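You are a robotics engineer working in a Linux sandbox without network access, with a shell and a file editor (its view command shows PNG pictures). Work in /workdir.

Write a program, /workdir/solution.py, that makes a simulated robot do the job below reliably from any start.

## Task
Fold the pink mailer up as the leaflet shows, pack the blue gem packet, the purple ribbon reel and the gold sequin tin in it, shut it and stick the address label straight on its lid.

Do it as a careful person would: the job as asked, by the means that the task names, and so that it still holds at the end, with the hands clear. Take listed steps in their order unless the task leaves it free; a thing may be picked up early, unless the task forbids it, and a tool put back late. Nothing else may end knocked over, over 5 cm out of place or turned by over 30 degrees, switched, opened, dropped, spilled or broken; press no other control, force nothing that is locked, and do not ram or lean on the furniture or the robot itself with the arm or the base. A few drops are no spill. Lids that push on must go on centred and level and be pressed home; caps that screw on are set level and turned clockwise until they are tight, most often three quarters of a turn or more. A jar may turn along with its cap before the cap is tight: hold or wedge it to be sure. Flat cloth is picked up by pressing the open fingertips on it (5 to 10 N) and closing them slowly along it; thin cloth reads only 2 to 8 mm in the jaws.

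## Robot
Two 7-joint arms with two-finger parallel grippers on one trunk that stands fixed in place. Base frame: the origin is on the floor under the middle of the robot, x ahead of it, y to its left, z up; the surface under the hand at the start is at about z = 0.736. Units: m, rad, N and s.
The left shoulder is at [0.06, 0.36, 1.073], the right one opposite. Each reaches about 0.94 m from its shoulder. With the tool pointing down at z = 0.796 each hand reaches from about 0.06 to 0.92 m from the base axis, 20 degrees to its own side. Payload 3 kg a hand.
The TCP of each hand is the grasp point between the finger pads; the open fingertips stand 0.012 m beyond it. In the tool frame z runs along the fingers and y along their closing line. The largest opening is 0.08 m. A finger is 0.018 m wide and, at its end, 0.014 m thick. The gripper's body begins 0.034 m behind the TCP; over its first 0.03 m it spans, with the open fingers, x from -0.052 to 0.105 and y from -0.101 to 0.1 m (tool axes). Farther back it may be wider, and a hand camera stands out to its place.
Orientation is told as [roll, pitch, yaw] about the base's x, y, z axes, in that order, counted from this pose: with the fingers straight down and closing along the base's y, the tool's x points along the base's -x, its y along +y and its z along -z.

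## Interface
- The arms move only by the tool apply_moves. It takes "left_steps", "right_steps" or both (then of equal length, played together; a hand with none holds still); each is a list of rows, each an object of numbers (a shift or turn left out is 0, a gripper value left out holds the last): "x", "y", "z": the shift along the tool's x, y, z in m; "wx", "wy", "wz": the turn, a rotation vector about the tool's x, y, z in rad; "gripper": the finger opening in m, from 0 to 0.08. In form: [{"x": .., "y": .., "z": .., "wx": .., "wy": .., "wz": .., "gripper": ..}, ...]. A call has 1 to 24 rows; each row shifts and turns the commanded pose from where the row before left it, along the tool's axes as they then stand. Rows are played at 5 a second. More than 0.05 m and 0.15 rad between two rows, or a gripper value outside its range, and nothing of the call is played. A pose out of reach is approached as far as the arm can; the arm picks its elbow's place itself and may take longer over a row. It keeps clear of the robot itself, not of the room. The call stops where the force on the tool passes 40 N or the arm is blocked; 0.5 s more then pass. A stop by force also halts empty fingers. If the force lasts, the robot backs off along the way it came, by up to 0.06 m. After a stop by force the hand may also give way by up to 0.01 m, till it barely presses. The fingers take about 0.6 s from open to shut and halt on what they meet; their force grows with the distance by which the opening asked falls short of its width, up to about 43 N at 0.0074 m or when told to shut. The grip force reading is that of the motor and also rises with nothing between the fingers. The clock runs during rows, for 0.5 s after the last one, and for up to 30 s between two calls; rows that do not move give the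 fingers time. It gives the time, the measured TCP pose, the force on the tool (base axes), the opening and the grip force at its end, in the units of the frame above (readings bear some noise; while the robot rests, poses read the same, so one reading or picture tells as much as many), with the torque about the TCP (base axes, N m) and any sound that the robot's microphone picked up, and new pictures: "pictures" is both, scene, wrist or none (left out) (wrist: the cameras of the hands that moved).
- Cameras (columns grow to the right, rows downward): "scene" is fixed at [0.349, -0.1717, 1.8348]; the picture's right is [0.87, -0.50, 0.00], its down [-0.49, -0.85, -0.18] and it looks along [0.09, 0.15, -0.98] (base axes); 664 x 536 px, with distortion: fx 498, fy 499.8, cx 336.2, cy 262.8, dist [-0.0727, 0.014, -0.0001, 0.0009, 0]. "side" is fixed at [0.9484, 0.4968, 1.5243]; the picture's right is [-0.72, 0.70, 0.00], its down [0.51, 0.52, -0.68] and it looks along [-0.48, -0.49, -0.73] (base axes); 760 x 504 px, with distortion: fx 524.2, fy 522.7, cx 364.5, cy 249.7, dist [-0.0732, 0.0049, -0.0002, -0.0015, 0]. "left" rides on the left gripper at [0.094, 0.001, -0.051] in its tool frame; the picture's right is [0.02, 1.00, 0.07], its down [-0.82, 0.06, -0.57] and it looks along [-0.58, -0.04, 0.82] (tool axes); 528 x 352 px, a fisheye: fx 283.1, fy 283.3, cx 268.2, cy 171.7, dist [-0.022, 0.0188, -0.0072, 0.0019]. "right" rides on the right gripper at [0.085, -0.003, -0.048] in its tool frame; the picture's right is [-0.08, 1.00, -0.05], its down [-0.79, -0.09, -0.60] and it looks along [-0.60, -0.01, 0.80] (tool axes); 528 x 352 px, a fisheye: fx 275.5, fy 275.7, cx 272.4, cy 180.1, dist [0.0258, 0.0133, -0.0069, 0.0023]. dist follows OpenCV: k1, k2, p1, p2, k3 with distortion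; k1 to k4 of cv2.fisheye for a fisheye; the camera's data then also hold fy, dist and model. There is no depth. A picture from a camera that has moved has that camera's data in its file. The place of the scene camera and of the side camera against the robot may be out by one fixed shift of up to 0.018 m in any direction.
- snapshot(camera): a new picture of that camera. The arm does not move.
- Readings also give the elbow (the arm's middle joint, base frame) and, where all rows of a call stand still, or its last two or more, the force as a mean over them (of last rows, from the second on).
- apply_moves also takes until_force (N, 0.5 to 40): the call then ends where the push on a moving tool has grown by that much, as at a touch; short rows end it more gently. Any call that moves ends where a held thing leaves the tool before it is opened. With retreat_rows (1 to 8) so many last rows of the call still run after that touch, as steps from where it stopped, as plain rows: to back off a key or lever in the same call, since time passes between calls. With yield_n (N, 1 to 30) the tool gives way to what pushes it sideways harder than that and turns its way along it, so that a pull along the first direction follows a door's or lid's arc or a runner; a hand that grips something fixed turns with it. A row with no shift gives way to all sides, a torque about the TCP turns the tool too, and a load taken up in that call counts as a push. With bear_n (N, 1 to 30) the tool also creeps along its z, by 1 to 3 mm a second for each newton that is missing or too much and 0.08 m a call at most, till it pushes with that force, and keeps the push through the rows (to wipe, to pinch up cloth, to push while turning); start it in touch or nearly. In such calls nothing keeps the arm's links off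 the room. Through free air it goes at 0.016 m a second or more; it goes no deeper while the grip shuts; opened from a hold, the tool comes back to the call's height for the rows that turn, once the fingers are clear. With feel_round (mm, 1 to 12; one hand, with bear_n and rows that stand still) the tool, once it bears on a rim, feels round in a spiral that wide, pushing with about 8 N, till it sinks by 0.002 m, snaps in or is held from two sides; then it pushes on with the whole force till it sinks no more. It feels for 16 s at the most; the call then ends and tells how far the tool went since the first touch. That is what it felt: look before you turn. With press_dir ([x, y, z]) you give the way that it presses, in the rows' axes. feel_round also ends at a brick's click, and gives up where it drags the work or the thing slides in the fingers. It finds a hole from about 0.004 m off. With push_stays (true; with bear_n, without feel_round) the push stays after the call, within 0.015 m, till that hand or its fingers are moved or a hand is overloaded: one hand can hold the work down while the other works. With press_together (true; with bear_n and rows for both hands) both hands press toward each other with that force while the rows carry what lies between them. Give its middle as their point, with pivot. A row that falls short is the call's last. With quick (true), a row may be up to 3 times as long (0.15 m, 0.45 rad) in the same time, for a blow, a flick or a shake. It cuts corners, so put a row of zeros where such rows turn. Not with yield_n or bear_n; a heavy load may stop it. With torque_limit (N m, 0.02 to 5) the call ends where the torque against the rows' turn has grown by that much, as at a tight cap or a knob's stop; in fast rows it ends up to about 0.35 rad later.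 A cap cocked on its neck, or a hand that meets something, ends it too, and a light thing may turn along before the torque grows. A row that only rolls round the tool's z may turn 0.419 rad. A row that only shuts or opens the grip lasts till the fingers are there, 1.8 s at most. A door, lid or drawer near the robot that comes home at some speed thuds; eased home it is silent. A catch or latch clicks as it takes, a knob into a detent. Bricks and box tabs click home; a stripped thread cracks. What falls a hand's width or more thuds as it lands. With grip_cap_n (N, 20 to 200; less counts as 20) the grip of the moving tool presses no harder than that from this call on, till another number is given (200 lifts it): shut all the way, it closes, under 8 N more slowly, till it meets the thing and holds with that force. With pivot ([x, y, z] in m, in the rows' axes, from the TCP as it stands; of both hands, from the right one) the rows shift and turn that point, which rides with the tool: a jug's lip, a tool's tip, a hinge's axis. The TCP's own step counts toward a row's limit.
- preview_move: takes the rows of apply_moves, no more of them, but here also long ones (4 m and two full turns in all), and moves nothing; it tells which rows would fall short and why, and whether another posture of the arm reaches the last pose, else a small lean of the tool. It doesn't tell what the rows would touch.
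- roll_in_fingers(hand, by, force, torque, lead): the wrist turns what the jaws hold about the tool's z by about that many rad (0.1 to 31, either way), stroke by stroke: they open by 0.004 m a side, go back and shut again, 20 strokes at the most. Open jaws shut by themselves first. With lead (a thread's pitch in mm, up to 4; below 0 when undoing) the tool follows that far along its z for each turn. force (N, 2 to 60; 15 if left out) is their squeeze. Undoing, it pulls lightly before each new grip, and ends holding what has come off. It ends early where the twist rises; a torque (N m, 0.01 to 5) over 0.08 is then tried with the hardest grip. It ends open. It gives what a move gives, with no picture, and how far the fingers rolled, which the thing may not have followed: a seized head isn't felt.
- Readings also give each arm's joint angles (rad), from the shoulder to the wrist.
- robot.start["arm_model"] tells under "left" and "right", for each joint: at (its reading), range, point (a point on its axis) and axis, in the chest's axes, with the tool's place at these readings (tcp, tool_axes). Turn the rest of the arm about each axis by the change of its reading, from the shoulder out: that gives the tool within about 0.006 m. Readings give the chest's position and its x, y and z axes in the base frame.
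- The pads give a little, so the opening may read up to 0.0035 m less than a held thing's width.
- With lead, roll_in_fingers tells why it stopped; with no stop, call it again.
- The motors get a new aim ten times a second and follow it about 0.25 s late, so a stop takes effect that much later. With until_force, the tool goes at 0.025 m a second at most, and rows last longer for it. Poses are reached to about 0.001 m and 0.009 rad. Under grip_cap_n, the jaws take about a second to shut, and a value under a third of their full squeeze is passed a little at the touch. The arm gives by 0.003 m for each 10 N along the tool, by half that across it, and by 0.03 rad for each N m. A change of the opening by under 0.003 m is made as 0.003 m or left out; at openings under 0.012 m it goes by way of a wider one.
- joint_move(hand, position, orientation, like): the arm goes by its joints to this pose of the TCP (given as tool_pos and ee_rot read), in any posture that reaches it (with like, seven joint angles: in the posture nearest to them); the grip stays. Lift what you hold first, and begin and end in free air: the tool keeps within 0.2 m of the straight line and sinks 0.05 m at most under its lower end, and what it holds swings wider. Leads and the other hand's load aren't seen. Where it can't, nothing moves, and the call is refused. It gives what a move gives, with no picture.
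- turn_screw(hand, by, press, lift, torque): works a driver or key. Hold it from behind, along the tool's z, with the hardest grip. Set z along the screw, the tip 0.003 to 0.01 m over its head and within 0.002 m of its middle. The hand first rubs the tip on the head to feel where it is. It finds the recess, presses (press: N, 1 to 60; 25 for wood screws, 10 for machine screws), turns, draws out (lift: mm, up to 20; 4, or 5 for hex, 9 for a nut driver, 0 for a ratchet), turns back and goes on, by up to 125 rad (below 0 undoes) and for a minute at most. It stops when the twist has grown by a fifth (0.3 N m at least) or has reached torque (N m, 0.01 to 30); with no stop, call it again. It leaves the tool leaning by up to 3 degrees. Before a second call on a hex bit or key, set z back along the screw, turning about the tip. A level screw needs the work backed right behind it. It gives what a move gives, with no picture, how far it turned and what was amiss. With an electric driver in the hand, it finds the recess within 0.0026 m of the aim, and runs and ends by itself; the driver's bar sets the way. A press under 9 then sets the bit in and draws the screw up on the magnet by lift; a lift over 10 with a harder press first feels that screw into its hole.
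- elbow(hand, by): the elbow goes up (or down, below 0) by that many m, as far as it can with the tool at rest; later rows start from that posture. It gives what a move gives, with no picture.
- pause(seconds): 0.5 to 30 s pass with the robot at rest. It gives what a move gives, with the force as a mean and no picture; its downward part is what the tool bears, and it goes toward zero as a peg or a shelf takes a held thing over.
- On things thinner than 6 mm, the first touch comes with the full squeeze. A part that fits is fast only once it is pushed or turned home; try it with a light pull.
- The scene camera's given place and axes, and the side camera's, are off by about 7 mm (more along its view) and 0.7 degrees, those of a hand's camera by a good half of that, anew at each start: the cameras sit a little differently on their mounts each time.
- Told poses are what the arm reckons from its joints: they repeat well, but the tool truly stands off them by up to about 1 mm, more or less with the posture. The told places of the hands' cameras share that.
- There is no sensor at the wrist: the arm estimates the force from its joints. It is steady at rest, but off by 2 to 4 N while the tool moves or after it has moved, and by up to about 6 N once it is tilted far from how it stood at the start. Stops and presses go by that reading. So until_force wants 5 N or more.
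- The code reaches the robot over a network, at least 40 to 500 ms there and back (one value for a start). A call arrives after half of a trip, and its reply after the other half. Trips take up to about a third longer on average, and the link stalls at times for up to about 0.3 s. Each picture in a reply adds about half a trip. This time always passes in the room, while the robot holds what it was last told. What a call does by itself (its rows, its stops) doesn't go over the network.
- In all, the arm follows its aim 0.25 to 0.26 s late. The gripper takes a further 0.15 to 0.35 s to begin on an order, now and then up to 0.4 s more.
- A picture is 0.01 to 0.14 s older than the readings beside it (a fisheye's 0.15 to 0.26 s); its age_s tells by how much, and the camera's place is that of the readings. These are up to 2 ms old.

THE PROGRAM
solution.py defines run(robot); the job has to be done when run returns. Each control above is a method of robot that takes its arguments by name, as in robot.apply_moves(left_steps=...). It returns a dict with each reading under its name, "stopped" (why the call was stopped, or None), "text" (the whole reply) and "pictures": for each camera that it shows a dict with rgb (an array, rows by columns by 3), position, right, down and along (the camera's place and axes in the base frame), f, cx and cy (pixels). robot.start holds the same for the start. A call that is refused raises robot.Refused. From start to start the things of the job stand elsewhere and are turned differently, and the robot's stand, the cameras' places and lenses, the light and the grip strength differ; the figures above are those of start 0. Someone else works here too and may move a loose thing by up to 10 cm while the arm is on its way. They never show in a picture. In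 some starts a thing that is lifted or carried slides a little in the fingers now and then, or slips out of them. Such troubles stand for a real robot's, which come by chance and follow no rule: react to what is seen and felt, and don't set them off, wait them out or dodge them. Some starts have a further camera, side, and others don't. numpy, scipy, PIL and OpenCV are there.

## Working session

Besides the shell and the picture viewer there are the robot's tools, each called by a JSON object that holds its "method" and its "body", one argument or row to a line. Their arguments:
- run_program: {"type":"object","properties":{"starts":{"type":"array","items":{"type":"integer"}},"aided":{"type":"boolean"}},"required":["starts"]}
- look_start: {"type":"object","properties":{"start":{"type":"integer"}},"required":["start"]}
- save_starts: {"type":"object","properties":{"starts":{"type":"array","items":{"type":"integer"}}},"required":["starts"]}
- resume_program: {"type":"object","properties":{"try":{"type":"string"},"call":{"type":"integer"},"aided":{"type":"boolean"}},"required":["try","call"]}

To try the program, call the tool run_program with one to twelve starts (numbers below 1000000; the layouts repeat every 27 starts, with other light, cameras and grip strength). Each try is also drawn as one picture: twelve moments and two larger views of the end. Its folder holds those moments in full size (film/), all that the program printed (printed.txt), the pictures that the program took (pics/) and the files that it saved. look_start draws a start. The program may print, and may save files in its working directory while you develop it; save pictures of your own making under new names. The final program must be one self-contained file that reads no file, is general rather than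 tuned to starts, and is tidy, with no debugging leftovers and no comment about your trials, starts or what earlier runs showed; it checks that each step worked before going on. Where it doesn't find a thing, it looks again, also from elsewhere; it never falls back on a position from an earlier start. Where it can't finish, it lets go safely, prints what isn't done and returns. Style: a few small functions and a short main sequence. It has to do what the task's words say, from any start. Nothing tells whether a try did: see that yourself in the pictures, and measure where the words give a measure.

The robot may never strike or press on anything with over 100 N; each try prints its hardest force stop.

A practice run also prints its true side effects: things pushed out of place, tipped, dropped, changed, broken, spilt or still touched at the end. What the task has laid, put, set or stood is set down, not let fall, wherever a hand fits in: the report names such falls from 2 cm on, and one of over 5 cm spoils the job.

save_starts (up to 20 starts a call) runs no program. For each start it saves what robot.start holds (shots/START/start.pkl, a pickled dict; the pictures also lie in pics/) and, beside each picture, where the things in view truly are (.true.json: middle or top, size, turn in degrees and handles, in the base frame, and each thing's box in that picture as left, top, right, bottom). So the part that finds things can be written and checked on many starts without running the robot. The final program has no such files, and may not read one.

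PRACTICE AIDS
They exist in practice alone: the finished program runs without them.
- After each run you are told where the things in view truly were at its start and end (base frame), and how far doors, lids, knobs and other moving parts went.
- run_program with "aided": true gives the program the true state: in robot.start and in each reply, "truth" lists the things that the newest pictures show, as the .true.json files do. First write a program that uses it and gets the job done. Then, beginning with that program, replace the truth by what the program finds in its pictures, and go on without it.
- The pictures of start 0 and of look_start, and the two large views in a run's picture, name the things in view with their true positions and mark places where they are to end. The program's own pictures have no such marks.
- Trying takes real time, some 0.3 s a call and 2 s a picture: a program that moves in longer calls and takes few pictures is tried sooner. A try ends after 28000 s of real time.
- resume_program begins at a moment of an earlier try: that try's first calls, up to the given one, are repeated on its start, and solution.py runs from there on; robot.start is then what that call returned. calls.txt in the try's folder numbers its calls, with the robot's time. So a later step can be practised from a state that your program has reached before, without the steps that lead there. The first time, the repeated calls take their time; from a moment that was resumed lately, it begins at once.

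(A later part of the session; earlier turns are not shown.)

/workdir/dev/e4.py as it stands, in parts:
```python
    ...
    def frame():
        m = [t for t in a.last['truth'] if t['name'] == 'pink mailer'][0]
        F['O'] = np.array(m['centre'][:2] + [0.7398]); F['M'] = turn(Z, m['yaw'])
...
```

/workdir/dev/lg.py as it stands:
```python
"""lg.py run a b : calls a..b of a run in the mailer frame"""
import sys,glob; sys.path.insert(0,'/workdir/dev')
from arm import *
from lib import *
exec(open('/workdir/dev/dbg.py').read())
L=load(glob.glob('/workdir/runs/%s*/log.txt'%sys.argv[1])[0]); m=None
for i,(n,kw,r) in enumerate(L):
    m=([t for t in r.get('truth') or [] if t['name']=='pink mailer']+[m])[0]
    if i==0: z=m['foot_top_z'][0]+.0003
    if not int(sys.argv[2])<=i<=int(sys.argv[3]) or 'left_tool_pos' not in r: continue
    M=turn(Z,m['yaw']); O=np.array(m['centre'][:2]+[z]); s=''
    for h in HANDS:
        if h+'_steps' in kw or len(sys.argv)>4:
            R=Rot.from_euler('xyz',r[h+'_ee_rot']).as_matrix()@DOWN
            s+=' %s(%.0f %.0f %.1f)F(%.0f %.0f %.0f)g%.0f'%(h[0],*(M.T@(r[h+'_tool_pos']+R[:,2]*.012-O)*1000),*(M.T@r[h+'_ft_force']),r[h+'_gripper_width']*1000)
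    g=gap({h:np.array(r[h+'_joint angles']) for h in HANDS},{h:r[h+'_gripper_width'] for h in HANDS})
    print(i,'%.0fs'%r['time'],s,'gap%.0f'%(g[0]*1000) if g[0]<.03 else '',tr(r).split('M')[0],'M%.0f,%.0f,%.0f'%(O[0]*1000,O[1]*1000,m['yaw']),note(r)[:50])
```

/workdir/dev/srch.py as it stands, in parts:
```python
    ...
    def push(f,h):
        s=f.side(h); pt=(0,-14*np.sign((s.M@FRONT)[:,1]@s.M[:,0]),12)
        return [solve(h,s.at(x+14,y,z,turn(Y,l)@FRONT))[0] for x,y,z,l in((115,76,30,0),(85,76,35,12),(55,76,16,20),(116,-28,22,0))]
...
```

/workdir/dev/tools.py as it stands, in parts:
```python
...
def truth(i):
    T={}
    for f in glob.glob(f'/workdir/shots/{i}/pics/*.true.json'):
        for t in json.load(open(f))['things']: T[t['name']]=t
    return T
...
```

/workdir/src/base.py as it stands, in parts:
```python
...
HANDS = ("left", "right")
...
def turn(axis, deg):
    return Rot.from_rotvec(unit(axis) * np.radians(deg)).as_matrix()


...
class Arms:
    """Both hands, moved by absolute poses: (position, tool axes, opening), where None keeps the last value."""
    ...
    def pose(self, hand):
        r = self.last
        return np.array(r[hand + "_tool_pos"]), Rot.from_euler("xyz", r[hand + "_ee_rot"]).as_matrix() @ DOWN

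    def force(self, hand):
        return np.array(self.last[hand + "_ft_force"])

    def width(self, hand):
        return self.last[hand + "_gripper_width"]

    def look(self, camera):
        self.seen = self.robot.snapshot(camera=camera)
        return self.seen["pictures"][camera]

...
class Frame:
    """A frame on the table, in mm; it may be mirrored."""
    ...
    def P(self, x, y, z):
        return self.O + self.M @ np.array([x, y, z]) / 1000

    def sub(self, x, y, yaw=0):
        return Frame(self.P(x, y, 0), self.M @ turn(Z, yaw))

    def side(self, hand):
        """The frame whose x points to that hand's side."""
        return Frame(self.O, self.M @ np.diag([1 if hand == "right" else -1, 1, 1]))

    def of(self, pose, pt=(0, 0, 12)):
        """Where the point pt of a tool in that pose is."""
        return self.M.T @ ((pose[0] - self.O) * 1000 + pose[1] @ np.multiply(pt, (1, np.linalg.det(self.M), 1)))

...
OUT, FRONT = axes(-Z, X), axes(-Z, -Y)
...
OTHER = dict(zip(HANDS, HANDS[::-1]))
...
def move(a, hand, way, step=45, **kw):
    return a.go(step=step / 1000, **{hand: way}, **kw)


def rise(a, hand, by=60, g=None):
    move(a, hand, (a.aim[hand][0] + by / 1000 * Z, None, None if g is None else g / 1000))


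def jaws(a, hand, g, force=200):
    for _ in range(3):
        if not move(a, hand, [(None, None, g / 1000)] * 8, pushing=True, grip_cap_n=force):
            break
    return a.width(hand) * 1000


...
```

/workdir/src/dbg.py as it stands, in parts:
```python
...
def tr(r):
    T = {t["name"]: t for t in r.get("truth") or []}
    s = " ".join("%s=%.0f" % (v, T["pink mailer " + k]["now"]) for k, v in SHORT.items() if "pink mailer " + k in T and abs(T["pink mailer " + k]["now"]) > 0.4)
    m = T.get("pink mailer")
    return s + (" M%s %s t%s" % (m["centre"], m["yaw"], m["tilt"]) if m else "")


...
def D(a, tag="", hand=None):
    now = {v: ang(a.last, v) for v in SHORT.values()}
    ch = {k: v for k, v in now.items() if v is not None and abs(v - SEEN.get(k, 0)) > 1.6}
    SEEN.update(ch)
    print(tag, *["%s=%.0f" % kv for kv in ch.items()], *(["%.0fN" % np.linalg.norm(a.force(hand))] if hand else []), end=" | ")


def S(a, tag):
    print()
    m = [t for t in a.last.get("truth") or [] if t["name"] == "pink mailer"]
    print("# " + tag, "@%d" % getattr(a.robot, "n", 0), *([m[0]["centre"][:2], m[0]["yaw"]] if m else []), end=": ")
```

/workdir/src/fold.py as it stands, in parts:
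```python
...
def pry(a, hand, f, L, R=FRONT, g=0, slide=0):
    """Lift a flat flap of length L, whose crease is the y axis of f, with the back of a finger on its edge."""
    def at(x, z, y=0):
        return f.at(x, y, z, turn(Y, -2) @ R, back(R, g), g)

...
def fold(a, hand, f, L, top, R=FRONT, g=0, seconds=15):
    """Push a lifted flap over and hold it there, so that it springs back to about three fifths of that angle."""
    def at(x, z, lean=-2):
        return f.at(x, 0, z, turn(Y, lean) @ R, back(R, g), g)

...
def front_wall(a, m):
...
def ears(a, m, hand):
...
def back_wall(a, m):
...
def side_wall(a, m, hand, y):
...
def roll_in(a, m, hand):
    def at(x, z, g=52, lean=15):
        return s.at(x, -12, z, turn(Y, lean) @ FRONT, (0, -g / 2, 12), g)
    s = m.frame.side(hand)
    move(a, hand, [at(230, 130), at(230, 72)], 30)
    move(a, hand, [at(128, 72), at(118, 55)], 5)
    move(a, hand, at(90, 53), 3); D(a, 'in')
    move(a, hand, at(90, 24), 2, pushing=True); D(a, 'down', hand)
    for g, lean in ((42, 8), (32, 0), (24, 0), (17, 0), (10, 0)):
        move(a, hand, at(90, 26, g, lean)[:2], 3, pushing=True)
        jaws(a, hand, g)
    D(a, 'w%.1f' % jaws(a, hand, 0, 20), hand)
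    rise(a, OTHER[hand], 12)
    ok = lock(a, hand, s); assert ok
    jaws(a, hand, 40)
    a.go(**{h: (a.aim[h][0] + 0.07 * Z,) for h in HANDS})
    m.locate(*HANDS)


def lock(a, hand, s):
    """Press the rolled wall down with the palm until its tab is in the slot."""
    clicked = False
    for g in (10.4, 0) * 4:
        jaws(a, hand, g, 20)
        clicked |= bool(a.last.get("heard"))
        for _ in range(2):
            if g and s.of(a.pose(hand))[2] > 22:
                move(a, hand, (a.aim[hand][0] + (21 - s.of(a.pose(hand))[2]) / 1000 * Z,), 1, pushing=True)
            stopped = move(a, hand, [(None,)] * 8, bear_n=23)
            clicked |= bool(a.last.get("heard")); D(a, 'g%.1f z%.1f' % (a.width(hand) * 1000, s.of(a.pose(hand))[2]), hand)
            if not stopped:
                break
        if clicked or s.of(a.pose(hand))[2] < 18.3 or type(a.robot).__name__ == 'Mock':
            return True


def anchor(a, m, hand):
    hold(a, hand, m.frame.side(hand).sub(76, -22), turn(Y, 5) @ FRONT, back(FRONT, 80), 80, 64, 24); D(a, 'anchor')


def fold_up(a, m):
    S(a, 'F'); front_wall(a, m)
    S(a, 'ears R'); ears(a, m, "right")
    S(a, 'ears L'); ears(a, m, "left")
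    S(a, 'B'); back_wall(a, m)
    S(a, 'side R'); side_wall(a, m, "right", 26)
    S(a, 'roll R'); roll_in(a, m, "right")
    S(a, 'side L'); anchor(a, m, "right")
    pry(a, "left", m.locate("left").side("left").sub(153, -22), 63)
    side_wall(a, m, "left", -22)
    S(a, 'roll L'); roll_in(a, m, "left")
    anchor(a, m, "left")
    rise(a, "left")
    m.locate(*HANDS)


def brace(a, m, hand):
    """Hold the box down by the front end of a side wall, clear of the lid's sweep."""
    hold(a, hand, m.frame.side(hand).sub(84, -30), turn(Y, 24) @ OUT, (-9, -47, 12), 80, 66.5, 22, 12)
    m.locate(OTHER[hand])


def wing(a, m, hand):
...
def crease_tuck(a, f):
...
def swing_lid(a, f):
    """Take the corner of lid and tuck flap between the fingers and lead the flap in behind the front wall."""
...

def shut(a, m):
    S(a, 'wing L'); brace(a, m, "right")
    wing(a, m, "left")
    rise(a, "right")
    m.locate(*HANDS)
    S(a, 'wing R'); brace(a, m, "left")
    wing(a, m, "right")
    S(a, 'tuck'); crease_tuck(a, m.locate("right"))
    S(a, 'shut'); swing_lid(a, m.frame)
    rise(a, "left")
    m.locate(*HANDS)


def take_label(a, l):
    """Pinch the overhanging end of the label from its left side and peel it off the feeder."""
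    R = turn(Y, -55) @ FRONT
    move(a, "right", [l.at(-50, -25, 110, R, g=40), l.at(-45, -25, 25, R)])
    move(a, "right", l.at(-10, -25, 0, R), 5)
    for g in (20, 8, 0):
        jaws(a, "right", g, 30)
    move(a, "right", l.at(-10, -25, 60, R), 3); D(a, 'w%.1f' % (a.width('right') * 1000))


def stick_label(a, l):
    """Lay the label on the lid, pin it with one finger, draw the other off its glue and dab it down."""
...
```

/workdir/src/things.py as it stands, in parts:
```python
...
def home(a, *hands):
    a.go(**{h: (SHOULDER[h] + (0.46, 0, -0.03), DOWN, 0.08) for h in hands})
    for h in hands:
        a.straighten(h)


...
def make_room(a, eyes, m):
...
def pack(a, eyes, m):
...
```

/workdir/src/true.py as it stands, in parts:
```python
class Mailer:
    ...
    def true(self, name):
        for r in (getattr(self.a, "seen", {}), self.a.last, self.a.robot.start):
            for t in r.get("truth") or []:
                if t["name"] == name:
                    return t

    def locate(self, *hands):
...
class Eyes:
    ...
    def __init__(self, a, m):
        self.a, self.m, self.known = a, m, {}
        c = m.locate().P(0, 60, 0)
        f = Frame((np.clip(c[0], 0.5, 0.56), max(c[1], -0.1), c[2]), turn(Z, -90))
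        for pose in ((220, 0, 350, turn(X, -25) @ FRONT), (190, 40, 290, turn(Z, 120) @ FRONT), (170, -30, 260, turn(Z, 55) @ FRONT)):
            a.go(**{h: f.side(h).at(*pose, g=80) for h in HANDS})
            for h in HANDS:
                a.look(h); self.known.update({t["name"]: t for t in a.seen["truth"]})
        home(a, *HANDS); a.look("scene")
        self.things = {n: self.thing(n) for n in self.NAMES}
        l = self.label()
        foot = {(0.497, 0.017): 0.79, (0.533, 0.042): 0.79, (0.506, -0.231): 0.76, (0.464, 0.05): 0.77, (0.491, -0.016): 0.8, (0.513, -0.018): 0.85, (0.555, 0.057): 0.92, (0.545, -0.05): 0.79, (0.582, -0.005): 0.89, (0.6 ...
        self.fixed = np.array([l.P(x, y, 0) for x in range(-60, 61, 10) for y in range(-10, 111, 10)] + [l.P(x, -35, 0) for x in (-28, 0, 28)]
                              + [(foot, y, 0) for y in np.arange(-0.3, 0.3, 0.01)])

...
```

{"method": "run_program", "body": {
  "starts": [10],
  "aided": true
}}

```text
start 10: the program crashed; ended at 707 s after 247 calls; force stops 0; side effects: kit box left back ear is still touched; kit box right side is still touched; kit box right inner is still touched; kit box right roll is still touched; picture: runs/068_start10/film.png
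truly, at the start (base frame, m): pink mailer middle [0.619, -0.013, 0.736], turned 63.0 degrees; blue gem packet middle [0.46, 0.301, 0.742], turned 180.0 degrees; pink mailer inside top [0.616, -0.011, 0.738], turned 63.0 degrees; purple ribbon reel middle [0.699, 0.274, 0.742], turned -104.0 degrees; gold sequin tin middle [0.539, -0.262, 0.742], turned -31.0 degrees; address label middle [0.578, -0.371, 0.81], turned -83.0 degrees; label feeder middle [0.626, -0.365, 0.772], turned -83.0 degrees; pink mailer left front ear middle [0.643, -0.145, 0.736], turned to -0.0 degrees (shut 90.0, open 0.0); pink mailer left inner wall middle [0.536, -0.179, 0.736], turned to -0.0 degrees (shut 90.0, open 0.0); pink mailer left wall top middle [0.551, -0.15, 0.736], turned to -0.0 degrees (shut 90.0, open 0.0); pink mailer left outer wall middle [0.566, -0.12, 0.736], turned to -0.0 degrees (shut 90.0, open 0.0); pink mailer right lid wing middle [0.519, 0.149, 0.736], turned to 0.0 degrees (shut 90.0, open 0.0); pink mailer front wall middle [0.692, -0.05, 0.736], turned to 0.0 degrees (shut 90.0, open 0.0); pink mailer right back ear middle [0.596, 0.119, 0.736], turned to 0.0 degrees (shut 90.0, open 0.0); pink mailer tuck flap middle [0.406, 0.094, 0.736], turned to -0.0 degrees (shut 90.0, open 0.0); pink mailer left back ear middle [0.499, -0.073, 0.736], turned to 0.0 degrees (shut 90.0, open 0.0)
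truly, at the end (base frame, m): pink mailer middle [0.564, 0.067, 0.736], turned -93.0 degrees; blue gem packet middle [0.475, 0.39, 0.742], turned 180.0 degrees; pink mailer inside top [0.568, 0.067, 0.738], turned -93.0 degrees; purple ribbon reel middle [0.737, 0.32, 0.742], turned -104.0 degrees; gold sequin tin middle [0.539, -0.262, 0.742], turned -31.0 degrees; address label middle [0.578, -0.371, 0.81], turned -83.0 degrees; pink mailer right outer wall middle [0.56, -0.021, 0.767], turned to 90.0 degrees (shut 90.0, open 0.0); pink mailer right inner wall middle [0.56, -0.015, 0.77], turned to 109.9 degrees (shut 90.0, open 0.0); pink mailer right front ear middle [0.528, -0.016, 0.767], turned to 89.5 degrees (shut 90.0, open 0.0); pink mailer right wall top middle [0.56, -0.018, 0.799], turned to 70.1 degrees (shut 90.0, open 0.0); pink mailer right back ear middle [0.593, -0.019, 0.768], turned to 89.5 degrees (shut 90.0, open 0.0); pink mailer left back ear middle [0.601, 0.149, 0.768], turned to 94.3 degrees (shut 90.0, open 0.0); pink mailer left outer wall middle [0.569, 0.186, 0.736], turned to 0.3 degrees (shut 90.0, open 0.0); pink mailer left wall top middle [0.571, 0.22, 0.737], turned to 0.3 degrees (shut 90.0, open 0.0); pink mailer left front ear middle [0.536, 0.153, 0.767], turned to 91.3 degrees (shut 90.0, open 0.0); pink mailer left inner wall middle [0.573, 0.253, 0.737], turned to -0.0 degrees (shut 90.0, open 0.0)
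truly, parts that move: pink mailer left front ear turns from 90 (shut) to 0 (open) degrees: -0 at the start, -53.5 to 153.7 on the way, 91.3 at the end; pink mailer left inner wall turns from 90 (shut) to 0 (open) degrees: -0 at the start, -0 to -0 on the way, -0 at the end; pink mailer left wall top turns from 90 (shut) to 0 (open) degrees: -0 at the start, -0 to 0.3 on the way, 0.3 at the end; pink mailer left outer wall turns from 90 (shut) to 0 (open) degrees: -0 at the start, -0 to 0.9 on the way, 0.3 at the end; pink mailer right lid wing turns from 90 (shut) to 0 (open) degrees: 0 at the start, 0 to 0.1 on the way, 0.1 at the end; pink mailer front wall turns from 90 (shut) to 0 (open) degrees: 0 at the start, 0 to 153.4 on the way, 83.6 at the end; pink mailer right back ear turns from 90 (shut) to 0 (open) degrees: 0 at the start, 0 to 148.7 on the way, 89.5 at the end; pink mailer tuck flap turns from 90 (shut) to 0 (open) degrees: -0 at the start, -0 to 0.1 on the way, 0.1 at the end

# room @11 [0.619, -0.013] 63.0: [0.56   0.06   0.7353] | [0.46 0.3 ]>[0.48 0.39] | gem packet w45.2/47.0 18N | down4.0 | [0.7  0.27]>[0.74 0.32] | ribbon reel w49.6/51.0 18N | down4.0 | drag-5+-65 2N | [0.614 0.005] -1 | drag67+-89 1N | [0.558 0.06 ] -89 | 
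# F @74 [0.558, 0.06] -89.0: pry-0.7 e0 F=20 | pry-0.7 e3 F=46 |  F=20 | fold F=148 lfe=-30 rfe=-30 15N | > F=92 | 
# ears R @100 [0.563, 0.059] -89.0: pry-0.9 e0 rbe=24 | pry-0.9 e2 rbe=49 |  rbe=22 | fold rbe=149 2N | > rbe=88 | sweep F=84 rfe=150 | > rfe=90 | 
# ears L @130 [0.564, 0.063] -90.0: pry-0.2 e0 lbe=25 | pry-0.2 e0 lbe=50 |  lbe=22 | fold lbe=150 2N | > lbe=90 | sweep lfe=154 | > lfe=92 | 
# B @159 [0.567, 0.06] -89.0: pry-0.7 e0 Rt=13 Ri=14 | pry-0.7 e0 Rt=15 Ri=30 |  Rt=3 Ri=11 | w2.8 rbe=90 | up rbe=88 8N | hold lbe=93 | B83 B=83 | B90 B=90 | B87 B=87 | 
# side R @196 [0.557, 0.063] -92.0: fold Ro=6 Rt=15 Ri=128 3N | > lbe=95 Ri=71 | w2.8 Ro=1 Rt=7 Ri=82 | up lbe=96 Rt=2 Ri=17 1N | rest Ri=40 | 
# roll R @212 [0.558, 0.065] -93.0: in lbe=100 Ro=90 Rt=9 Ri=86 | down rbe=90 Rt=12 Ri=113 1N | [! left tool] [! left tool] w9.0 lbe=98 Rt=58 Ri=122 2N | g11.8 z19.8 Rt=60 Ri=116 24N | g9.0 z19.4 lbe=101 Rt=64 25N | g11.6 z18.8 Rt=71 Ri=107 24N | g10.6 z18.7 26N | g11.0 z18.7 lbe=97 23N | g10.4 z18.7 26N | g11.2 z18.9 lbe=94 Rt=69 Ri=109 24N | g9.2 z18.8 24N | Traceback (most recent call last):
  File "<frozen runpy>", line 203, in _run_module_as_main
  File "<frozen runpy>", line 88, in _run_code
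  File "solution.py", line 800, in run
    fold_up(a, m)
    ~~~~~~~^^^^^^
  File "solution.py", line 384, in fold_up
    S(a, 'roll R'); roll_in(a, m, "right")
                    ~~~~~~~^^^^^^^^^^^^^^^
  File "solution.py", line 351, in roll_in
    ok = lock(a, hand, s); assert ok
                                  ^^
AssertionError
```

```bash
cd /workdir && python dev/lg.py 068 208 247 | cut -c1-170 | sed 's/lfe=[0-9]* //; s/gap[0-9]* //'; ls runs/068_start10/film
```

```text
208 605s  r(124 -19 84.6)F(0 -2 1)g3  rfe=90 lbe=97 Lo=1 Ro=55 Rt=3 Ri=40  M558,65,-92 
209 609s  r(124 -17 84.8)F(-2 -1 -1)g60  rfe=90 lbe=98 Lo=1 Rt=3 Ri=40  M558,65,-93 
210 610s  r(122 -17 140.5)F(-1 -1 1)g60  rfe=90 lbe=98 Lo=1 Rt=3 Ri=40  M558,65,-93 
211 613s  r(171 8 239.8)F(-2 0 -1)g80  F=84 B=90 lbe=98 Lo=1  M558,65,-93 
213 616s  r(205 -13 78.8)F(1 -2 -1)g52  lbe=98 Lo=1 Ro=46 Rt=3 Ri=40  M558,65,-93 
214 622s  r(95 -12 64.7)F(0 -2 0)g52  rfe=90 lbe=99 rbe=89 Lo=1 Ro=78 Rt=10 Ri=87  M558,65,-93 
215 624s  r(93 -12 61.3)F(0 -1 1)g52  rfe=90 lbe=99 rbe=89 Lo=1 Ro=79 Rt=10 Ri=92  M558,65,-93 
216 627s  r(65 -12 58.5)F(2 -2 0)g52 rfe=90 lbe=100 rbe=90 Lo=1 Ro=90 Rt=9 Ri=86  M558,65,-93 
217 631s  r(65 -12 30.7)F(-0 -1 0)g52 rfe=90 lbe=100 rbe=90 Lo=1 Ro=90 Rt=12 Ri=113  M558,65,-93 
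218 633s  r(70 -11 28.4)F(0 -1 0)g52 rfe=90 lbe=100 rbe=89 Lo=1 Ro=86 Rt=13 Ri=120  M558,65,-93 
219 636s  r(70 -13 29.1)F(1 -1 -1)g42 rfe=89 lbe=100 rbe=89 Lo=1 Ro=89 Rt=12 Ri=123  M559,65,-93 
220 637s  r(75 -13 26.3)F(-3 0 -0)g42 rfe=89 lbe=100 rbe=89 Lo=1 Ro=89 Rt=12 Ri=131  M559,65,-93 
221 640s  r(75 -13 26.1)F(-1 0 -1)g32 rfe=90 lbe=100 rbe=90 Lo=1 Ro=90 Rt=12 Ri=135  M559,65,-93 
222 641s  r(77 -13 26.0)F(-3 1 -2)g32 rfe=90 lbe=100 rbe=90 Lo=1 Ro=90 Rt=12 Ri=137  M559,65,-93 
223 644s  r(81 -14 26.1)F(-3 -1 -2)g24 rfe=90 lbe=100 rbe=90 Lo=1 Ro=90 Rt=26 Ri=132  M560,65,-93 stopped in row 3 (right hand): the held thing left
224 646s  r(81 -14 26.0)F(-3 -1 -2)g24 rfe=90 lbe=100 rbe=90 Lo=1 Ro=90 Rt=27 Ri=132  M560,65,-93 
225 647s  r(81 -14 25.9)F(-3 -2 -0)g24 rfe=90 lbe=100 rbe=90 Lo=1 Ro=90 Rt=27 Ri=133  M560,65,-93 
226 650s  r(81 -13 25.9)F(-1 -1 -0)g18 rfe=90 lbe=98 rbe=90 Lo=1 Ro=90 Rt=35 Ri=130  M560,64,-93 
227 652s  r(84 -13 25.9)F(-2 1 0)g17 rfe=90 lbe=98 rbe=90 Lo=1 Ro=90 Rt=44 Ri=125  M560,64,-93 stopped in row 2 (right hand): the held thing left
228 655s  r(85 -16 26.4)F(1 -1 -1)g11 rfe=90 lbe=98 rbe=90 Lo=1 Ro=90 Rt=53 Ri=123  M561,64,-92 
229 658s  r(86 -14 25.9)F(2 -1 -0)g9 rfe=90 lbe=98 rbe=90 Lo=1 Ro=90 Rt=58 Ri=122  M561,64,-93 
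230 659s  l(-127 20 41.2)F(-1 1 3)g80 rfe=90 lbe=101 rbe=90 Lo=1 Ro=90 Rt=59 Ri=121  M561,66,-93 
231 662s  r(84 -15 25.7)F(2 -0 -0)g12 rfe=90 lbe=98 rbe=90 Lo=1 Ro=90 Rt=52 Ri=123  M561,64,-92 
232 664s  r(84 -15 24.3)F(3 0 6)g11 rfe=90 lbe=98 rbe=90 Lo=1 Ro=90 Rt=54 Ri=122  M561,64,-92 
233 666s  r(84 -15 19.8)F(6 -6 23)g12 rfe=90 lbe=99 rbe=90 Lo=0 Ro=90 Rt=60 Ri=116  M561,64,-92 
234 670s  r(85 -14 19.4)F(6 -7 23)g9 rfe=90 lbe=101 rbe=90 Ro=90 Rt=64 Ri=116  M562,65,-93 
235 672s  r(86 -14 19.4)F(7 -7 24)g9 rfe=90 lbe=101 rbe=90 Ro=90 Rt=64 Ri=116  M562,66,-93 
236 676s  r(85 -14 20.0)F(-4 0 3)g11 rfe=90 lbe=102 rbe=90 Ro=90 Rt=58 Ri=120  M562,65,-93 
237 678s  r(84 -14 18.8)F(4 -8 22)g12 rfe=89 lbe=101 rbe=90 Ro=90 Rt=71 Ri=107  M562,65,-93 
238 681s  r(85 -14 18.7)F(5 -10 23)g11 rfe=90 lbe=101 rbe=90 Ro=90 Rt=70 Ri=108  M562,66,-93 
239 684s  r(85 -14 18.7)F(5 -10 23)g11 rfe=90 lbe=101 rbe=90 Ro=90 Rt=70 Ri=108  M562,66,-93 
240 687s  r(85 -14 19.6)F(-2 -2 -0)g10 rfe=90 lbe=101 rbe=90 Ro=90 Rt=64 Ri=114  M562,65,-93 
241 690s  r(85 -14 18.7)F(3 -6 22)g11 rfe=90 lbe=97 rbe=90 Ro=90 Rt=70 Ri=108  M563,66,-93 
242 693s  r(85 -14 18.7)F(3 -7 22)g10 rfe=90 lbe=97 rbe=90 Ro=90 Rt=70 Ri=108  M563,66,-93 
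243 695s  r(85 -14 18.7)F(3 -7 25)g10 rfe=90 lbe=97 rbe=90 Ro=90 Rt=70 Ri=108  M563,66,-93 
244 699s  r(85 -14 19.5)F(-0 -2 0)g10 rfe=90 lbe=94 rbe=90 Ro=90 Rt=64 Ri=114  M563,66,-93 
245 702s  r(84 -14 18.9)F(4 -9 21)g11 rfe=90 lbe=94 rbe=90 Ro=90 Rt=69 Ri=109  M563,66,-93 
246 704s  r(85 -14 18.7)F(4 -5 20)g9 rfe=90 lbe=94 rbe=90 Ro=90 Rt=70 Ri=110  M564,67,-93 
247 707s  r(85 -14 18.8)F(4 -6 23)g9 rfe=90 lbe=94 rbe=90 Ro=90 Rt=70 Ri=110  M564,67,-93 
00_0s.png
01_21s.png
02_61s.png
03_85s.png
04_111s.png
05_143s.png
06_209s.png
07_273s.png
08_360s.png
09_449s.png
10_627s.png
11_707s.png
```

View /workdir/runs/068_start10/film.png

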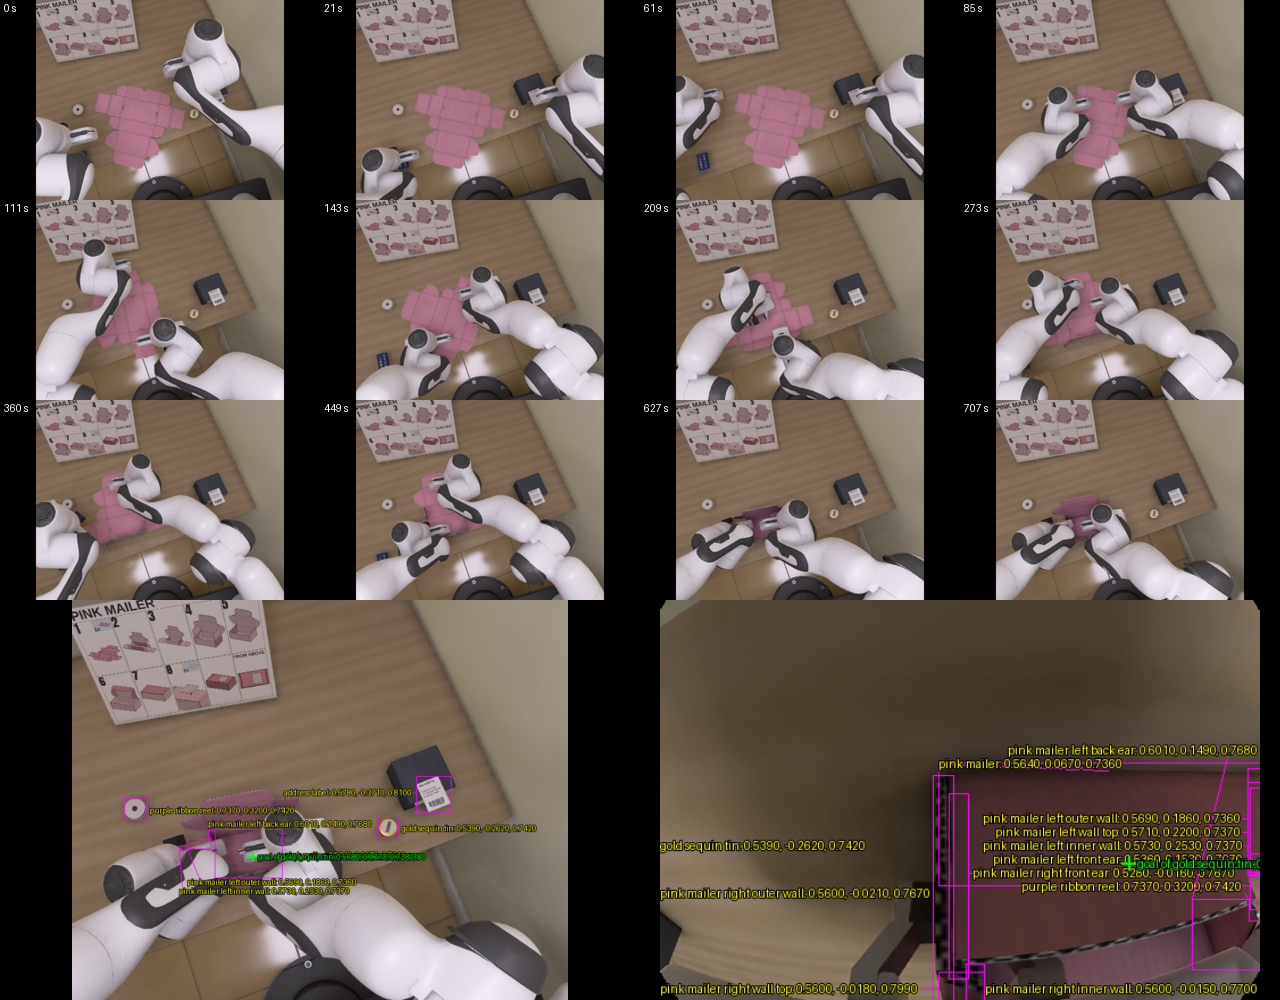

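```bash
cd /workdir && cat > src/e2.py <<'EOF'

def run(robot):
    a = Arms(robot); m = Mailer(a, 0.7353); s = m.locate(); hand = 'right'
    def d(tag): print(tag, 'g%.1f/%.0fN z%.1f' % (a.width(hand) * 1000, a.last['right_gripper_force'], s.of(a.pose(hand))[2]), np.round(s.M.T @ a.force(hand)), tr(a.last).split('M')[0].split('Ro')[-1], a.last.get('heard') or '')
    rise(a, 'left', 30); d('free')
    for k in range(3):
        move(a, hand, (a.aim[hand][0] + (21 - s.of(a.pose(hand))[2]) / 1000 * Z,), 1, pushing=True) if k == 0 and 0 else 0
        move(a, hand, [(None,)] * 10, bear_n=28); d('bear')
        move(a, hand, [(None,)] * 3 + [(None, None, .012)] * 10, bear_n=28); d('open')
        if s.of(a.pose(hand))[2] < 17.8: break
        move(a, hand, [(None,)] * 10, bear_n=22); d('bear')
        move(a, hand, [(None,)] * 5, bear_n=8); d('ease')
        jaws(a, hand, 0, 20); d('squeeze')
    a.look('left'); print(tr(a.seen))
EOF
./mk base fold things true dbg e2
```

```text
(no output)
```

{"method": "resume_program", "body": {
  "try": "068_start10",
  "call": 229,
  "aided": true
}}

```text
start 10: the program ran to its end; ended at 681 s after 9 calls; force stops 0; side effects: kit box right side is still touched; kit box right roll is still touched; picture: runs/069_start10/film.png
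truly, at the start (base frame, m): pink mailer middle [0.619, -0.013, 0.736], turned 63.0 degrees; blue gem packet middle [0.46, 0.301, 0.742], turned 180.0 degrees; pink mailer inside top [0.616, -0.011, 0.738], turned 63.0 degrees; purple ribbon reel middle [0.699, 0.274, 0.742], turned -104.0 degrees; gold sequin tin middle [0.539, -0.262, 0.742], turned -31.0 degrees; address label middle [0.578, -0.371, 0.81], turned -83.0 degrees; label feeder middle [0.626, -0.365, 0.772], turned -83.0 degrees; pink mailer left front ear middle [0.643, -0.145, 0.736], turned to -0.0 degrees (shut 90.0, open 0.0); pink mailer left inner wall middle [0.536, -0.179, 0.736], turned to -0.0 degrees (shut 90.0, open 0.0); pink mailer left wall top middle [0.551, -0.15, 0.736], turned to -0.0 degrees (shut 90.0, open 0.0); pink mailer left outer wall middle [0.566, -0.12, 0.736], turned to -0.0 degrees (shut 90.0, open 0.0); pink mailer right lid wing middle [0.519, 0.149, 0.736], turned to 0.0 degrees (shut 90.0, open 0.0); pink mailer front wall middle [0.692, -0.05, 0.736], turned to 0.0 degrees (shut 90.0, open 0.0); pink mailer right back ear middle [0.596, 0.119, 0.736], turned to 0.0 degrees (shut 90.0, open 0.0); pink mailer tuck flap middle [0.406, 0.094, 0.736], turned to -0.0 degrees (shut 90.0, open 0.0); pink mailer left back ear middle [0.499, -0.073, 0.736], turned to 0.0 degrees (shut 90.0, open 0.0)
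truly, at the end (base frame, m): pink mailer middle [0.561, 0.068, 0.736], turned -93.0 degrees; blue gem packet middle [0.475, 0.39, 0.742], turned 180.0 degrees; pink mailer inside top [0.565, 0.067, 0.738], turned -93.0 degrees; purple ribbon reel middle [0.737, 0.32, 0.742], turned -104.0 degrees; gold sequin tin middle [0.539, -0.262, 0.742], turned -31.0 degrees; address label middle [0.578, -0.371, 0.81], turned -83.0 degrees; pink mailer right inner wall middle [0.558, -0.014, 0.768], turned to 97.0 degrees (shut 90.0, open 0.0); pink mailer right outer wall middle [0.558, -0.02, 0.767], turned to 90.4 degrees (shut 90.0, open 0.0); pink mailer right front ear middle [0.528, -0.016, 0.766], turned to 90.0 degrees (shut 90.0, open 0.0); pink mailer right wall top middle [0.558, -0.017, 0.798], turned to 83.4 degrees (shut 90.0, open 0.0); pink mailer right back ear middle [0.591, -0.019, 0.768], turned to 90.0 degrees (shut 90.0, open 0.0); pink mailer left back ear middle [0.598, 0.151, 0.768], turned to 89.5 degrees (shut 90.0, open 0.0); pink mailer left lid wing middle [0.633, 0.164, 0.846], turned to 0.1 degrees (shut 90.0, open 0.0); pink mailer left outer wall middle [0.567, 0.186, 0.736], turned to 0.1 degrees (shut 90.0, open 0.0); pink mailer left front ear middle [0.536, 0.153, 0.766], turned to 91.4 degrees (shut 90.0, open 0.0); pink mailer left wall top middle [0.568, 0.22, 0.736], turned to 0.3 degrees (shut 90.0, open 0.0)
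truly, parts that move: pink mailer left front ear turns from 90 (shut) to 0 (open) degrees: -0 at the start, -53.5 to 153.7 on the way, 91.4 at the end; pink mailer left inner wall turns from 90 (shut) to 0 (open) degrees: -0 at the start, -0 to -0 on the way, -0 at the end; pink mailer left wall top turns from 90 (shut) to 0 (open) degrees: -0 at the start, -0 to 0.3 on the way, 0.3 at the end; pink mailer left outer wall turns from 90 (shut) to 0 (open) degrees: -0 at the start, -0 to 0.9 on the way, 0.1 at the end; pink mailer right lid wing turns from 90 (shut) to 0 (open) degrees: 0 at the start, 0 to 0.1 on the way, 0.1 at the end; pink mailer front wall turns from 90 (shut) to 0 (open) degrees: 0 at the start, 0 to 153.4 on the way, 83.6 at the end; pink mailer right back ear turns from 90 (shut) to 0 (open) degrees: 0 at the start, 0 to 148.7 on the way, 90 at the end; pink mailer tuck flap turns from 90 (shut) to 0 (open) degrees: -0 at the start, -0 to 0.1 on the way, 0.1 at the end
free g8.8/18N z26.1 [ 1. -0. -0.] =90 Rt=59 Ri=121  
bear g9.0/18N z19.8 [ 3. -5. 26.] =90 Rt=61 Ri=119  
open g12.0/0N z18.9 [ 4. -5. 28.] =90 Rt=69 Ri=107  
bear g12.0/1N z18.9 [ 2. -3. 22.] =90 Rt=70 Ri=107  
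ease g12.0/0N z19.2 [-2.  2.  7.] =90 Rt=69 Ri=109  
squeeze g9.2/25N z19.2 [-0. -0.  9.] =90 Rt=69 Ri=111  
bear g9.2/26N z19.2 [ 5. -6. 27.] =90 Rt=69 Ri=111  
[! heard: click] open g12.2/0N z17.6 [ 2. -6. 27.] =90 Rt=80 Ri=100  click
lfe=91 rfe=90 lbe=90 rbe=90 Ro=90 Rt=82 Ri=99 M[0.561, 0.068, 0.736] -93.0 t0
```

```bash
cd /workdir
python - <<'EOF'
s=open('src/fold.py').read()
a=s.index('def lock('); b=s.index('def anchor(')
s=s[:a]+'''def lock(a, hand, s):
    """Press the squeezed wall down with the palm and ease the jaws, until its tab drops into the slot."""
    for _ in range(6):
        clicked = False
        for g in (None, 0.012, 0.012):
            move(a, hand, [(None,)] * 3 + [(None, None, g)] * 8, bear_n=28)
            clicked |= bool(a.last.get("heard"))
        D(a, 'z%.1f' % s.of(a.pose(hand))[2])
        if clicked or s.of(a.pose(hand))[2] < 17.5 or type(a.robot).__name__ == 'Mock':
            return True
        move(a, hand, [(None,)] * 5, bear_n=8)
        jaws(a, hand, 0, 20)


'''+s[b:]
s=s.replace('''    rise(a, OTHER[hand], 12)
    ok = lock(a, hand, s); assert ok
''','''    rise(a, OTHER[hand], 30)
    finish_roll(a, m, hand)


def finish_roll(a, m, hand):
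    s = m.frame.side(hand)
    ok = lock(a, hand, s); assert ok
''')
a=s.index('def fold_up('); b=s.index('def brace(')
s=s[:a]+s[b:]
a=s.index('def shut('); b=s.index('def take_label(')
s=s[:a]+s[b:]
open('src/fold.py','w').write(s)
s=open('src/true.py').read()
s=s.replace("        for pose in ((220, 0, 350, turn(X, -25) @ FRONT), (190, 40, 290, turn(Z, 120) @ FRONT), (170, -30, 260, turn(Z, 55) @ FRONT)):","        for pose in ((220, 0, 350, turn(X, -25) @ FRONT), (190, 40, 290, turn(Z, 120) @ FRONT), (170, -30, 260, turn(Z, 55) @ FRONT)) * (BEGIN == 'room'):")
s=s.replace('''        home(a, *HANDS); a.look("scene")
''','''        if BEGIN == 'room': home(a, *HANDS)
        a.look("scene"); self.known.update({t["name"]: t for t in a.seen["truth"]})
        self.known.update({k: v for k, v in KNOWN.items() if k not in self.known})
''')
open('src/true.py','w').write(s)
EOF
cat > src/t1.py <<'EOF'

BEGIN, END, KNOWN, TABLE = 'room', None, {}, None


def label(a, m, eyes):
    home(a, 'left'); l = eyes.label()
    for p in (l.at(-20, 0, 110, FRONT, g=80), l.at(-60, -10, 90, turn(Y, -40) @ FRONT)):
        move(a, 'right', p); a.look('right')
    t = m.true('address label'); take_label(a, Frame(t['centre'], turn(Z, t['yaw']))); a.look('right')
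    stick_label(a, Frame(m.frame.P(20, 0, 62.5), m.frame.M))
    m.locate(*HANDS); t = m.true('address label'); print(np.round(m.frame.M.T @ (t['centre'] - m.frame.O) * 1000), t['yaw'] - m.frame.yaw)
    home(a, *HANDS)


def run(robot):
    a = Arms(robot); m = Mailer(a, TABLE); eyes = Eyes(a, m)
    steps = {
        'room': lambda: make_room(a, eyes, m),
        'F': lambda: front_wall(a, m),
        'ears R': lambda: ears(a, m, "right"),
        'ears L': lambda: ears(a, m, "left"),
        'B': lambda: back_wall(a, m),
        'side R': lambda: side_wall(a, m, "right", 26),
        'roll R': lambda: roll_in(a, m, "right"),
        'lock R': lambda: BEGIN == 'lock R' and (rise(a, 'left', 30), finish_roll(a, m, 'right')),
        'side L': lambda: (anchor(a, m, "right"), pry(a, "left", m.locate("left").side("left").sub(153, -22), 63), side_wall(a, m, "left", -22)),
        'roll L': lambda: (roll_in(a, m, "left"), anchor(a, m, "left"), rise(a, "left"), m.locate(*HANDS)),
        'pack': lambda: pack(a, eyes, m),
        'wing L': lambda: (brace(a, m, "right"), wing(a, m, "left"), rise(a, "right"), m.locate(*HANDS)),
        'wing R': lambda: (brace(a, m, "left"), wing(a, m, "right")),
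        'tuck': lambda: crease_tuck(a, m.locate("right")),
        'shut': lambda: (swing_lid(a, m.locate("right")), rise(a, "left"), m.locate(*HANDS), print({k: round(v) for k, v in m.angles.items()})),
        'label': lambda: label(a, m, eyes)}
    for k in list(steps)[list(steps).index(BEGIN):]:
        S(a, k); steps[k]()
        if k == END: break
EOF
cat > dev/res <<'EOF'
#!/usr/bin/env python
"""res START BEGIN [END]: writes src/r.py with the settings for a resumed run"""
import sys; sys.path.insert(0,'/workdir/dev')
from tools import *
T=truth(int(sys.argv[1]))
K={k:{f:T[k][f] for f in ('centre','yaw','size')} for k in ("blue gem packet","gold sequin tin","purple ribbon reel","address label") if k in T}
open('/workdir/src/r.py','w').write('\nBEGIN, END, KNOWN, TABLE = %r, %r, %r, %r\n'%(sys.argv[2],(sys.argv+[None])[3],K,T['pink mailer']['centre'][2]-.0007))
EOF
chmod +x dev/res; dev/res 10 'lock R'; ./mk base fold things true dbg t1 r
```

```text
(no output)
```

{"method": "resume_program", "body": {
  "try": "068_start10",
  "call": 229,
  "aided": true
}}

```text
start 10: the program ran to its end; ended at 665 s after 4 calls; force stops 1, the hardest at 49 N; side effects: kit box right inner is still touched; kit box right roll is still touched; picture: runs/070_start10/film.png
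truly, at the start (base frame, m): pink mailer middle [0.619, -0.013, 0.736], turned 63.0 degrees; blue gem packet middle [0.46, 0.301, 0.742], turned 180.0 degrees; pink mailer inside top [0.616, -0.011, 0.738], turned 63.0 degrees; purple ribbon reel middle [0.699, 0.274, 0.742], turned -104.0 degrees; gold sequin tin middle [0.539, -0.262, 0.742], turned -31.0 degrees; address label middle [0.578, -0.371, 0.81], turned -83.0 degrees; label feeder middle [0.626, -0.365, 0.772], turned -83.0 degrees; pink mailer left front ear middle [0.643, -0.145, 0.736], turned to -0.0 degrees (shut 90.0, open 0.0); pink mailer left inner wall middle [0.536, -0.179, 0.736], turned to -0.0 degrees (shut 90.0, open 0.0); pink mailer left wall top middle [0.551, -0.15, 0.736], turned to -0.0 degrees (shut 90.0, open 0.0); pink mailer left outer wall middle [0.566, -0.12, 0.736], turned to -0.0 degrees (shut 90.0, open 0.0); pink mailer right lid wing middle [0.519, 0.149, 0.736], turned to 0.0 degrees (shut 90.0, open 0.0); pink mailer front wall middle [0.692, -0.05, 0.736], turned to 0.0 degrees (shut 90.0, open 0.0); pink mailer right back ear middle [0.596, 0.119, 0.736], turned to 0.0 degrees (shut 90.0, open 0.0); pink mailer tuck flap middle [0.406, 0.094, 0.736], turned to -0.0 degrees (shut 90.0, open 0.0); pink mailer left back ear middle [0.499, -0.073, 0.736], turned to 0.0 degrees (shut 90.0, open 0.0)
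truly, at the end (base frame, m): pink mailer middle [0.562, 0.068, 0.736], turned -93.0 degrees; blue gem packet middle [0.475, 0.39, 0.742], turned 180.0 degrees; pink mailer inside top [0.566, 0.067, 0.738], turned -93.0 degrees; purple ribbon reel middle [0.737, 0.32, 0.742], turned -104.0 degrees; gold sequin tin middle [0.539, -0.262, 0.742], turned -31.0 degrees; address label middle [0.578, -0.371, 0.81], turned -83.0 degrees; pink mailer right outer wall middle [0.558, -0.021, 0.767], turned to 90.0 degrees (shut 90.0, open 0.0); pink mailer right inner wall middle [0.558, -0.012, 0.771], turned to 114.7 degrees (shut 90.0, open 0.0); pink mailer right front ear middle [0.526, -0.016, 0.767], turned to 89.5 degrees (shut 90.0, open 0.0); pink mailer right wall top middle [0.558, -0.017, 0.799], turned to 60.9 degrees (shut 90.0, open 0.0); pink mailer left back ear middle [0.6, 0.151, 0.769], turned to 89.5 degrees (shut 90.0, open 0.0); pink mailer left outer wall middle [0.567, 0.186, 0.736], turned to 0.2 degrees (shut 90.0, open 0.0); pink mailer left lid wing middle [0.638, 0.163, 0.845], turned to 0.1 degrees (shut 90.0, open 0.0); pink mailer left wall top middle [0.569, 0.22, 0.737], turned to 0.3 degrees (shut 90.0, open 0.0); pink mailer left front ear middle [0.534, 0.153, 0.767], turned to 91.4 degrees (shut 90.0, open 0.0); pink mailer left inner wall middle [0.57, 0.253, 0.737], turned to -0.0 degrees (shut 90.0, open 0.0)
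truly, parts that move: pink mailer left front ear turns from 90 (shut) to 0 (open) degrees: -0 at the start, -0 to 91.4 on the way, 91.4 at the end; pink mailer left inner wall turns from 90 (shut) to 0 (open) degrees: -0 at the start, -0 to -0 on the way, -0 at the end; pink mailer left wall top turns from 90 (shut) to 0 (open) degrees: -0 at the start, -0 to 0.3 on the way, 0.3 at the end; pink mailer left outer wall turns from 90 (shut) to 0 (open) degrees: -0 at the start, -0 to 0.7 on the way, 0.2 at the end; pink mailer right lid wing turns from 90 (shut) to 0 (open) degrees: 0 at the start, 0 to 0 on the way, 0 at the end; pink mailer front wall turns from 90 (shut) to 0 (open) degrees: 0 at the start, 0 to 0 on the way, 0 at the end; pink mailer right back ear turns from 90 (shut) to 0 (open) degrees: 0 at the start, 0 to 0 on the way, 0 at the end; pink mailer tuck flap turns from 90 (shut) to 0 (open) degrees: -0 at the start, -0 to -0 on the way, -0 at the end

# lock R @1 [0.561, 0.064] -93.0: [! stopped in row 6 (right hand): the force on the tool passed its limit at 49 N (the readings are from after the]
```

```bash
cd /workdir && python - <<'EOF'
s=open('src/fold.py').read()
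s=s.replace('''    for _ in range(6):
        clicked = False
        for g in (None, 0.012, 0.012):
            move(a, hand, [(None,)] * 3 + [(None, None, g)] * 8, bear_n=28)
''','''    move(a, hand, (a.aim[hand][0] + (19 - s.of(a.pose(hand))[2]) / 1000 * Z,), 1, pushing=True)
    for _ in range(6):
        clicked = False
        for force, g in ((15, None), (26, None), (26, 0.012), (26, 0.012)):
            move(a, hand, [(None,)] * 2 + [(None, None, g)] * 6, bear_n=force)
''')
open('src/fold.py','w').write(s)
EOF
./mk base fold things true dbg t1 r
```

```text
(no output)
```

{"method": "resume_program", "body": {
  "try": "068_start10",
  "call": 229,
  "aided": true
}}

```text
start 10: the program ran to its end; ended at 873 s after 80 calls; force stops 1, the hardest at 40 N; side effects: kit box left inner is still touched; kit box left roll is still touched; picture: runs/071_start10/film.png
truly, at the start (base frame, m): pink mailer middle [0.619, -0.013, 0.736], turned 63.0 degrees; blue gem packet middle [0.46, 0.301, 0.742], turned 180.0 degrees; pink mailer inside top [0.616, -0.011, 0.738], turned 63.0 degrees; purple ribbon reel middle [0.699, 0.274, 0.742], turned -104.0 degrees; gold sequin tin middle [0.539, -0.262, 0.742], turned -31.0 degrees; address label middle [0.578, -0.371, 0.81], turned -83.0 degrees; label feeder middle [0.626, -0.365, 0.772], turned -83.0 degrees; pink mailer left front ear middle [0.643, -0.145, 0.736], turned to -0.0 degrees (shut 90.0, open 0.0); pink mailer left inner wall middle [0.536, -0.179, 0.736], turned to -0.0 degrees (shut 90.0, open 0.0); pink mailer left wall top middle [0.551, -0.15, 0.736], turned to -0.0 degrees (shut 90.0, open 0.0); pink mailer left outer wall middle [0.566, -0.12, 0.736],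 turned to -0.0 degrees (shut 90.0, open 0.0); pink mailer right lid wing middle [0.519, 0.149, 0.736], turned to 0.0 degrees (shut 90.0, open 0.0); pink mailer front wall middle [0.692, -0.05, 0.736], turned to 0.0 degrees (shut 90.0, open 0.0); pink mailer right back ear middle [0.596, 0.119, 0.736], turned to 0.0 degrees (shut 90.0, open 0.0); pink mailer tuck flap middle [0.406, 0.094, 0.736], turned to -0.0 degrees (shut 90.0, open 0.0); pink mailer left back ear middle [0.499, -0.073, 0.736], turned to 0.0 degrees (shut 90.0, open 0.0)
truly, at the end (base frame, m): pink mailer middle [0.566, 0.072, 0.736], turned -93.0 degrees; blue gem packet middle [0.475, 0.39, 0.742], turned 180.0 degrees; pink mailer inside top [0.57, 0.072, 0.738], turned -93.0 degrees; purple ribbon reel middle [0.737, 0.32, 0.742], turned -104.0 degrees; gold sequin tin middle [0.539, -0.262, 0.742], turned -31.0 degrees; address label middle [0.578, -0.371, 0.81], turned -83.0 degrees; pink mailer left inner wall middle [0.571, 0.149, 0.772], turned to 113.7 degrees (shut 90.0, open 0.0); pink mailer left outer wall middle [0.571, 0.161, 0.767], turned to 89.6 degrees (shut 90.0, open 0.0); pink mailer left front ear middle [0.542, 0.159, 0.766], turned to 89.4 degrees (shut 90.0, open 0.0); pink mailer left wall top middle [0.571, 0.158, 0.799], turned to 55.1 degrees (shut 90.0, open 0.0); pink mailer left back ear middle [0.601, 0.156, 0.766], turned to 89.4 degrees (shut 90.0, open 0.0); pink mailer right wall top middle [0.562, -0.013, 0.797], turned to 88.0 degrees (shut 90.0, open 0.0); pink mailer right front ear middle [0.532, -0.011, 0.766], turned to 89.4 degrees (shut 90.0, open 0.0); pink mailer right outer wall middle [0.561, -0.016, 0.767], turned to 89.5 degrees (shut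 90.0, open 0.0); pink mailer right inner wall middle [0.562, -0.009, 0.768], turned to 91.4 degrees (shut 90.0, open 0.0); pink mailer front wall middle [0.515, 0.075, 0.766], turned to 89.2 degrees (shut 90.0, open 0.0)
truly, parts that move: pink mailer left front ear turns from 90 (shut) to 0 (open) degrees: -0 at the start, -0 to 91.4 on the way, 89.4 at the end; pink mailer left inner wall turns from 90 (shut) to 0 (open) degrees: -0 at the start, -0 to 141.4 on the way, 113.7 at the end; pink mailer left wall top turns from 90 (shut) to 0 (open) degrees: -0 at the start, -2.3 to 60.7 on the way, 55.1 at the end; pink mailer left outer wall turns from 90 (shut) to 0 (open) degrees: -0 at the start, -0.2 to 90.5 on the way, 89.6 at the end; pink mailer right lid wing turns from 90 (shut) to 0 (open) degrees: 0 at the start, -1.4 to 0 on the way, -1.3 at the end; pink mailer front wall turns from 90 (shut) to 0 (open) degrees: 0 at the start, 0 to 89.2 on the way, 89.2 at the end; pink mailer right back ear turns from 90 (shut) to 0 (open) degrees: 0 at the start, 0 to 90.1 on the way, 89.4 at the end; pink mailer tuck flap turns from 90 (shut) to 0 (open) degrees: -0 at the start, -0 to 0.1 on the way, 0.1 at the end

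# lock R @1 [0.561, 0.064] -93.0: z19.5 lfe=91 rfe=90 lbe=90 Ro=90 Rt=65 Ri=112 | z18.9 Rt=70 Ri=107 | [! heard: click] z17.3 Rt=85 Ri=95 | 
# side L @25 [0.563, 0.068] -93.0: anchor F=89 B=87 rbe=90 Ri=94 | pry-0.2 e0 Lt=13 Li=15 Rt=87 | pry-0.2 e0 Li=32 |  Lt=1 Li=13 | fold Lo=7 Lt=11 Li=134 2N | > Li=74 | w2.8 Lo=0 Lt=2 Li=88 | up Lo=86 Lt=-2 Li=20 7N | rest Lo=48 Li=43 | 
# roll L @58 [0.565, 0.069] -93.0: in Lo=90 Lt=5 Li=89 | down Lt=8 Li=116 4N | [! left tool] [! left tool] [! left tool] w8.8 Lt=58 Li=121 Ri=92 1N | [! stopped in row 5 (left hand): the force on the tool passed its limit at 40 N (the readings are from after the ]
```

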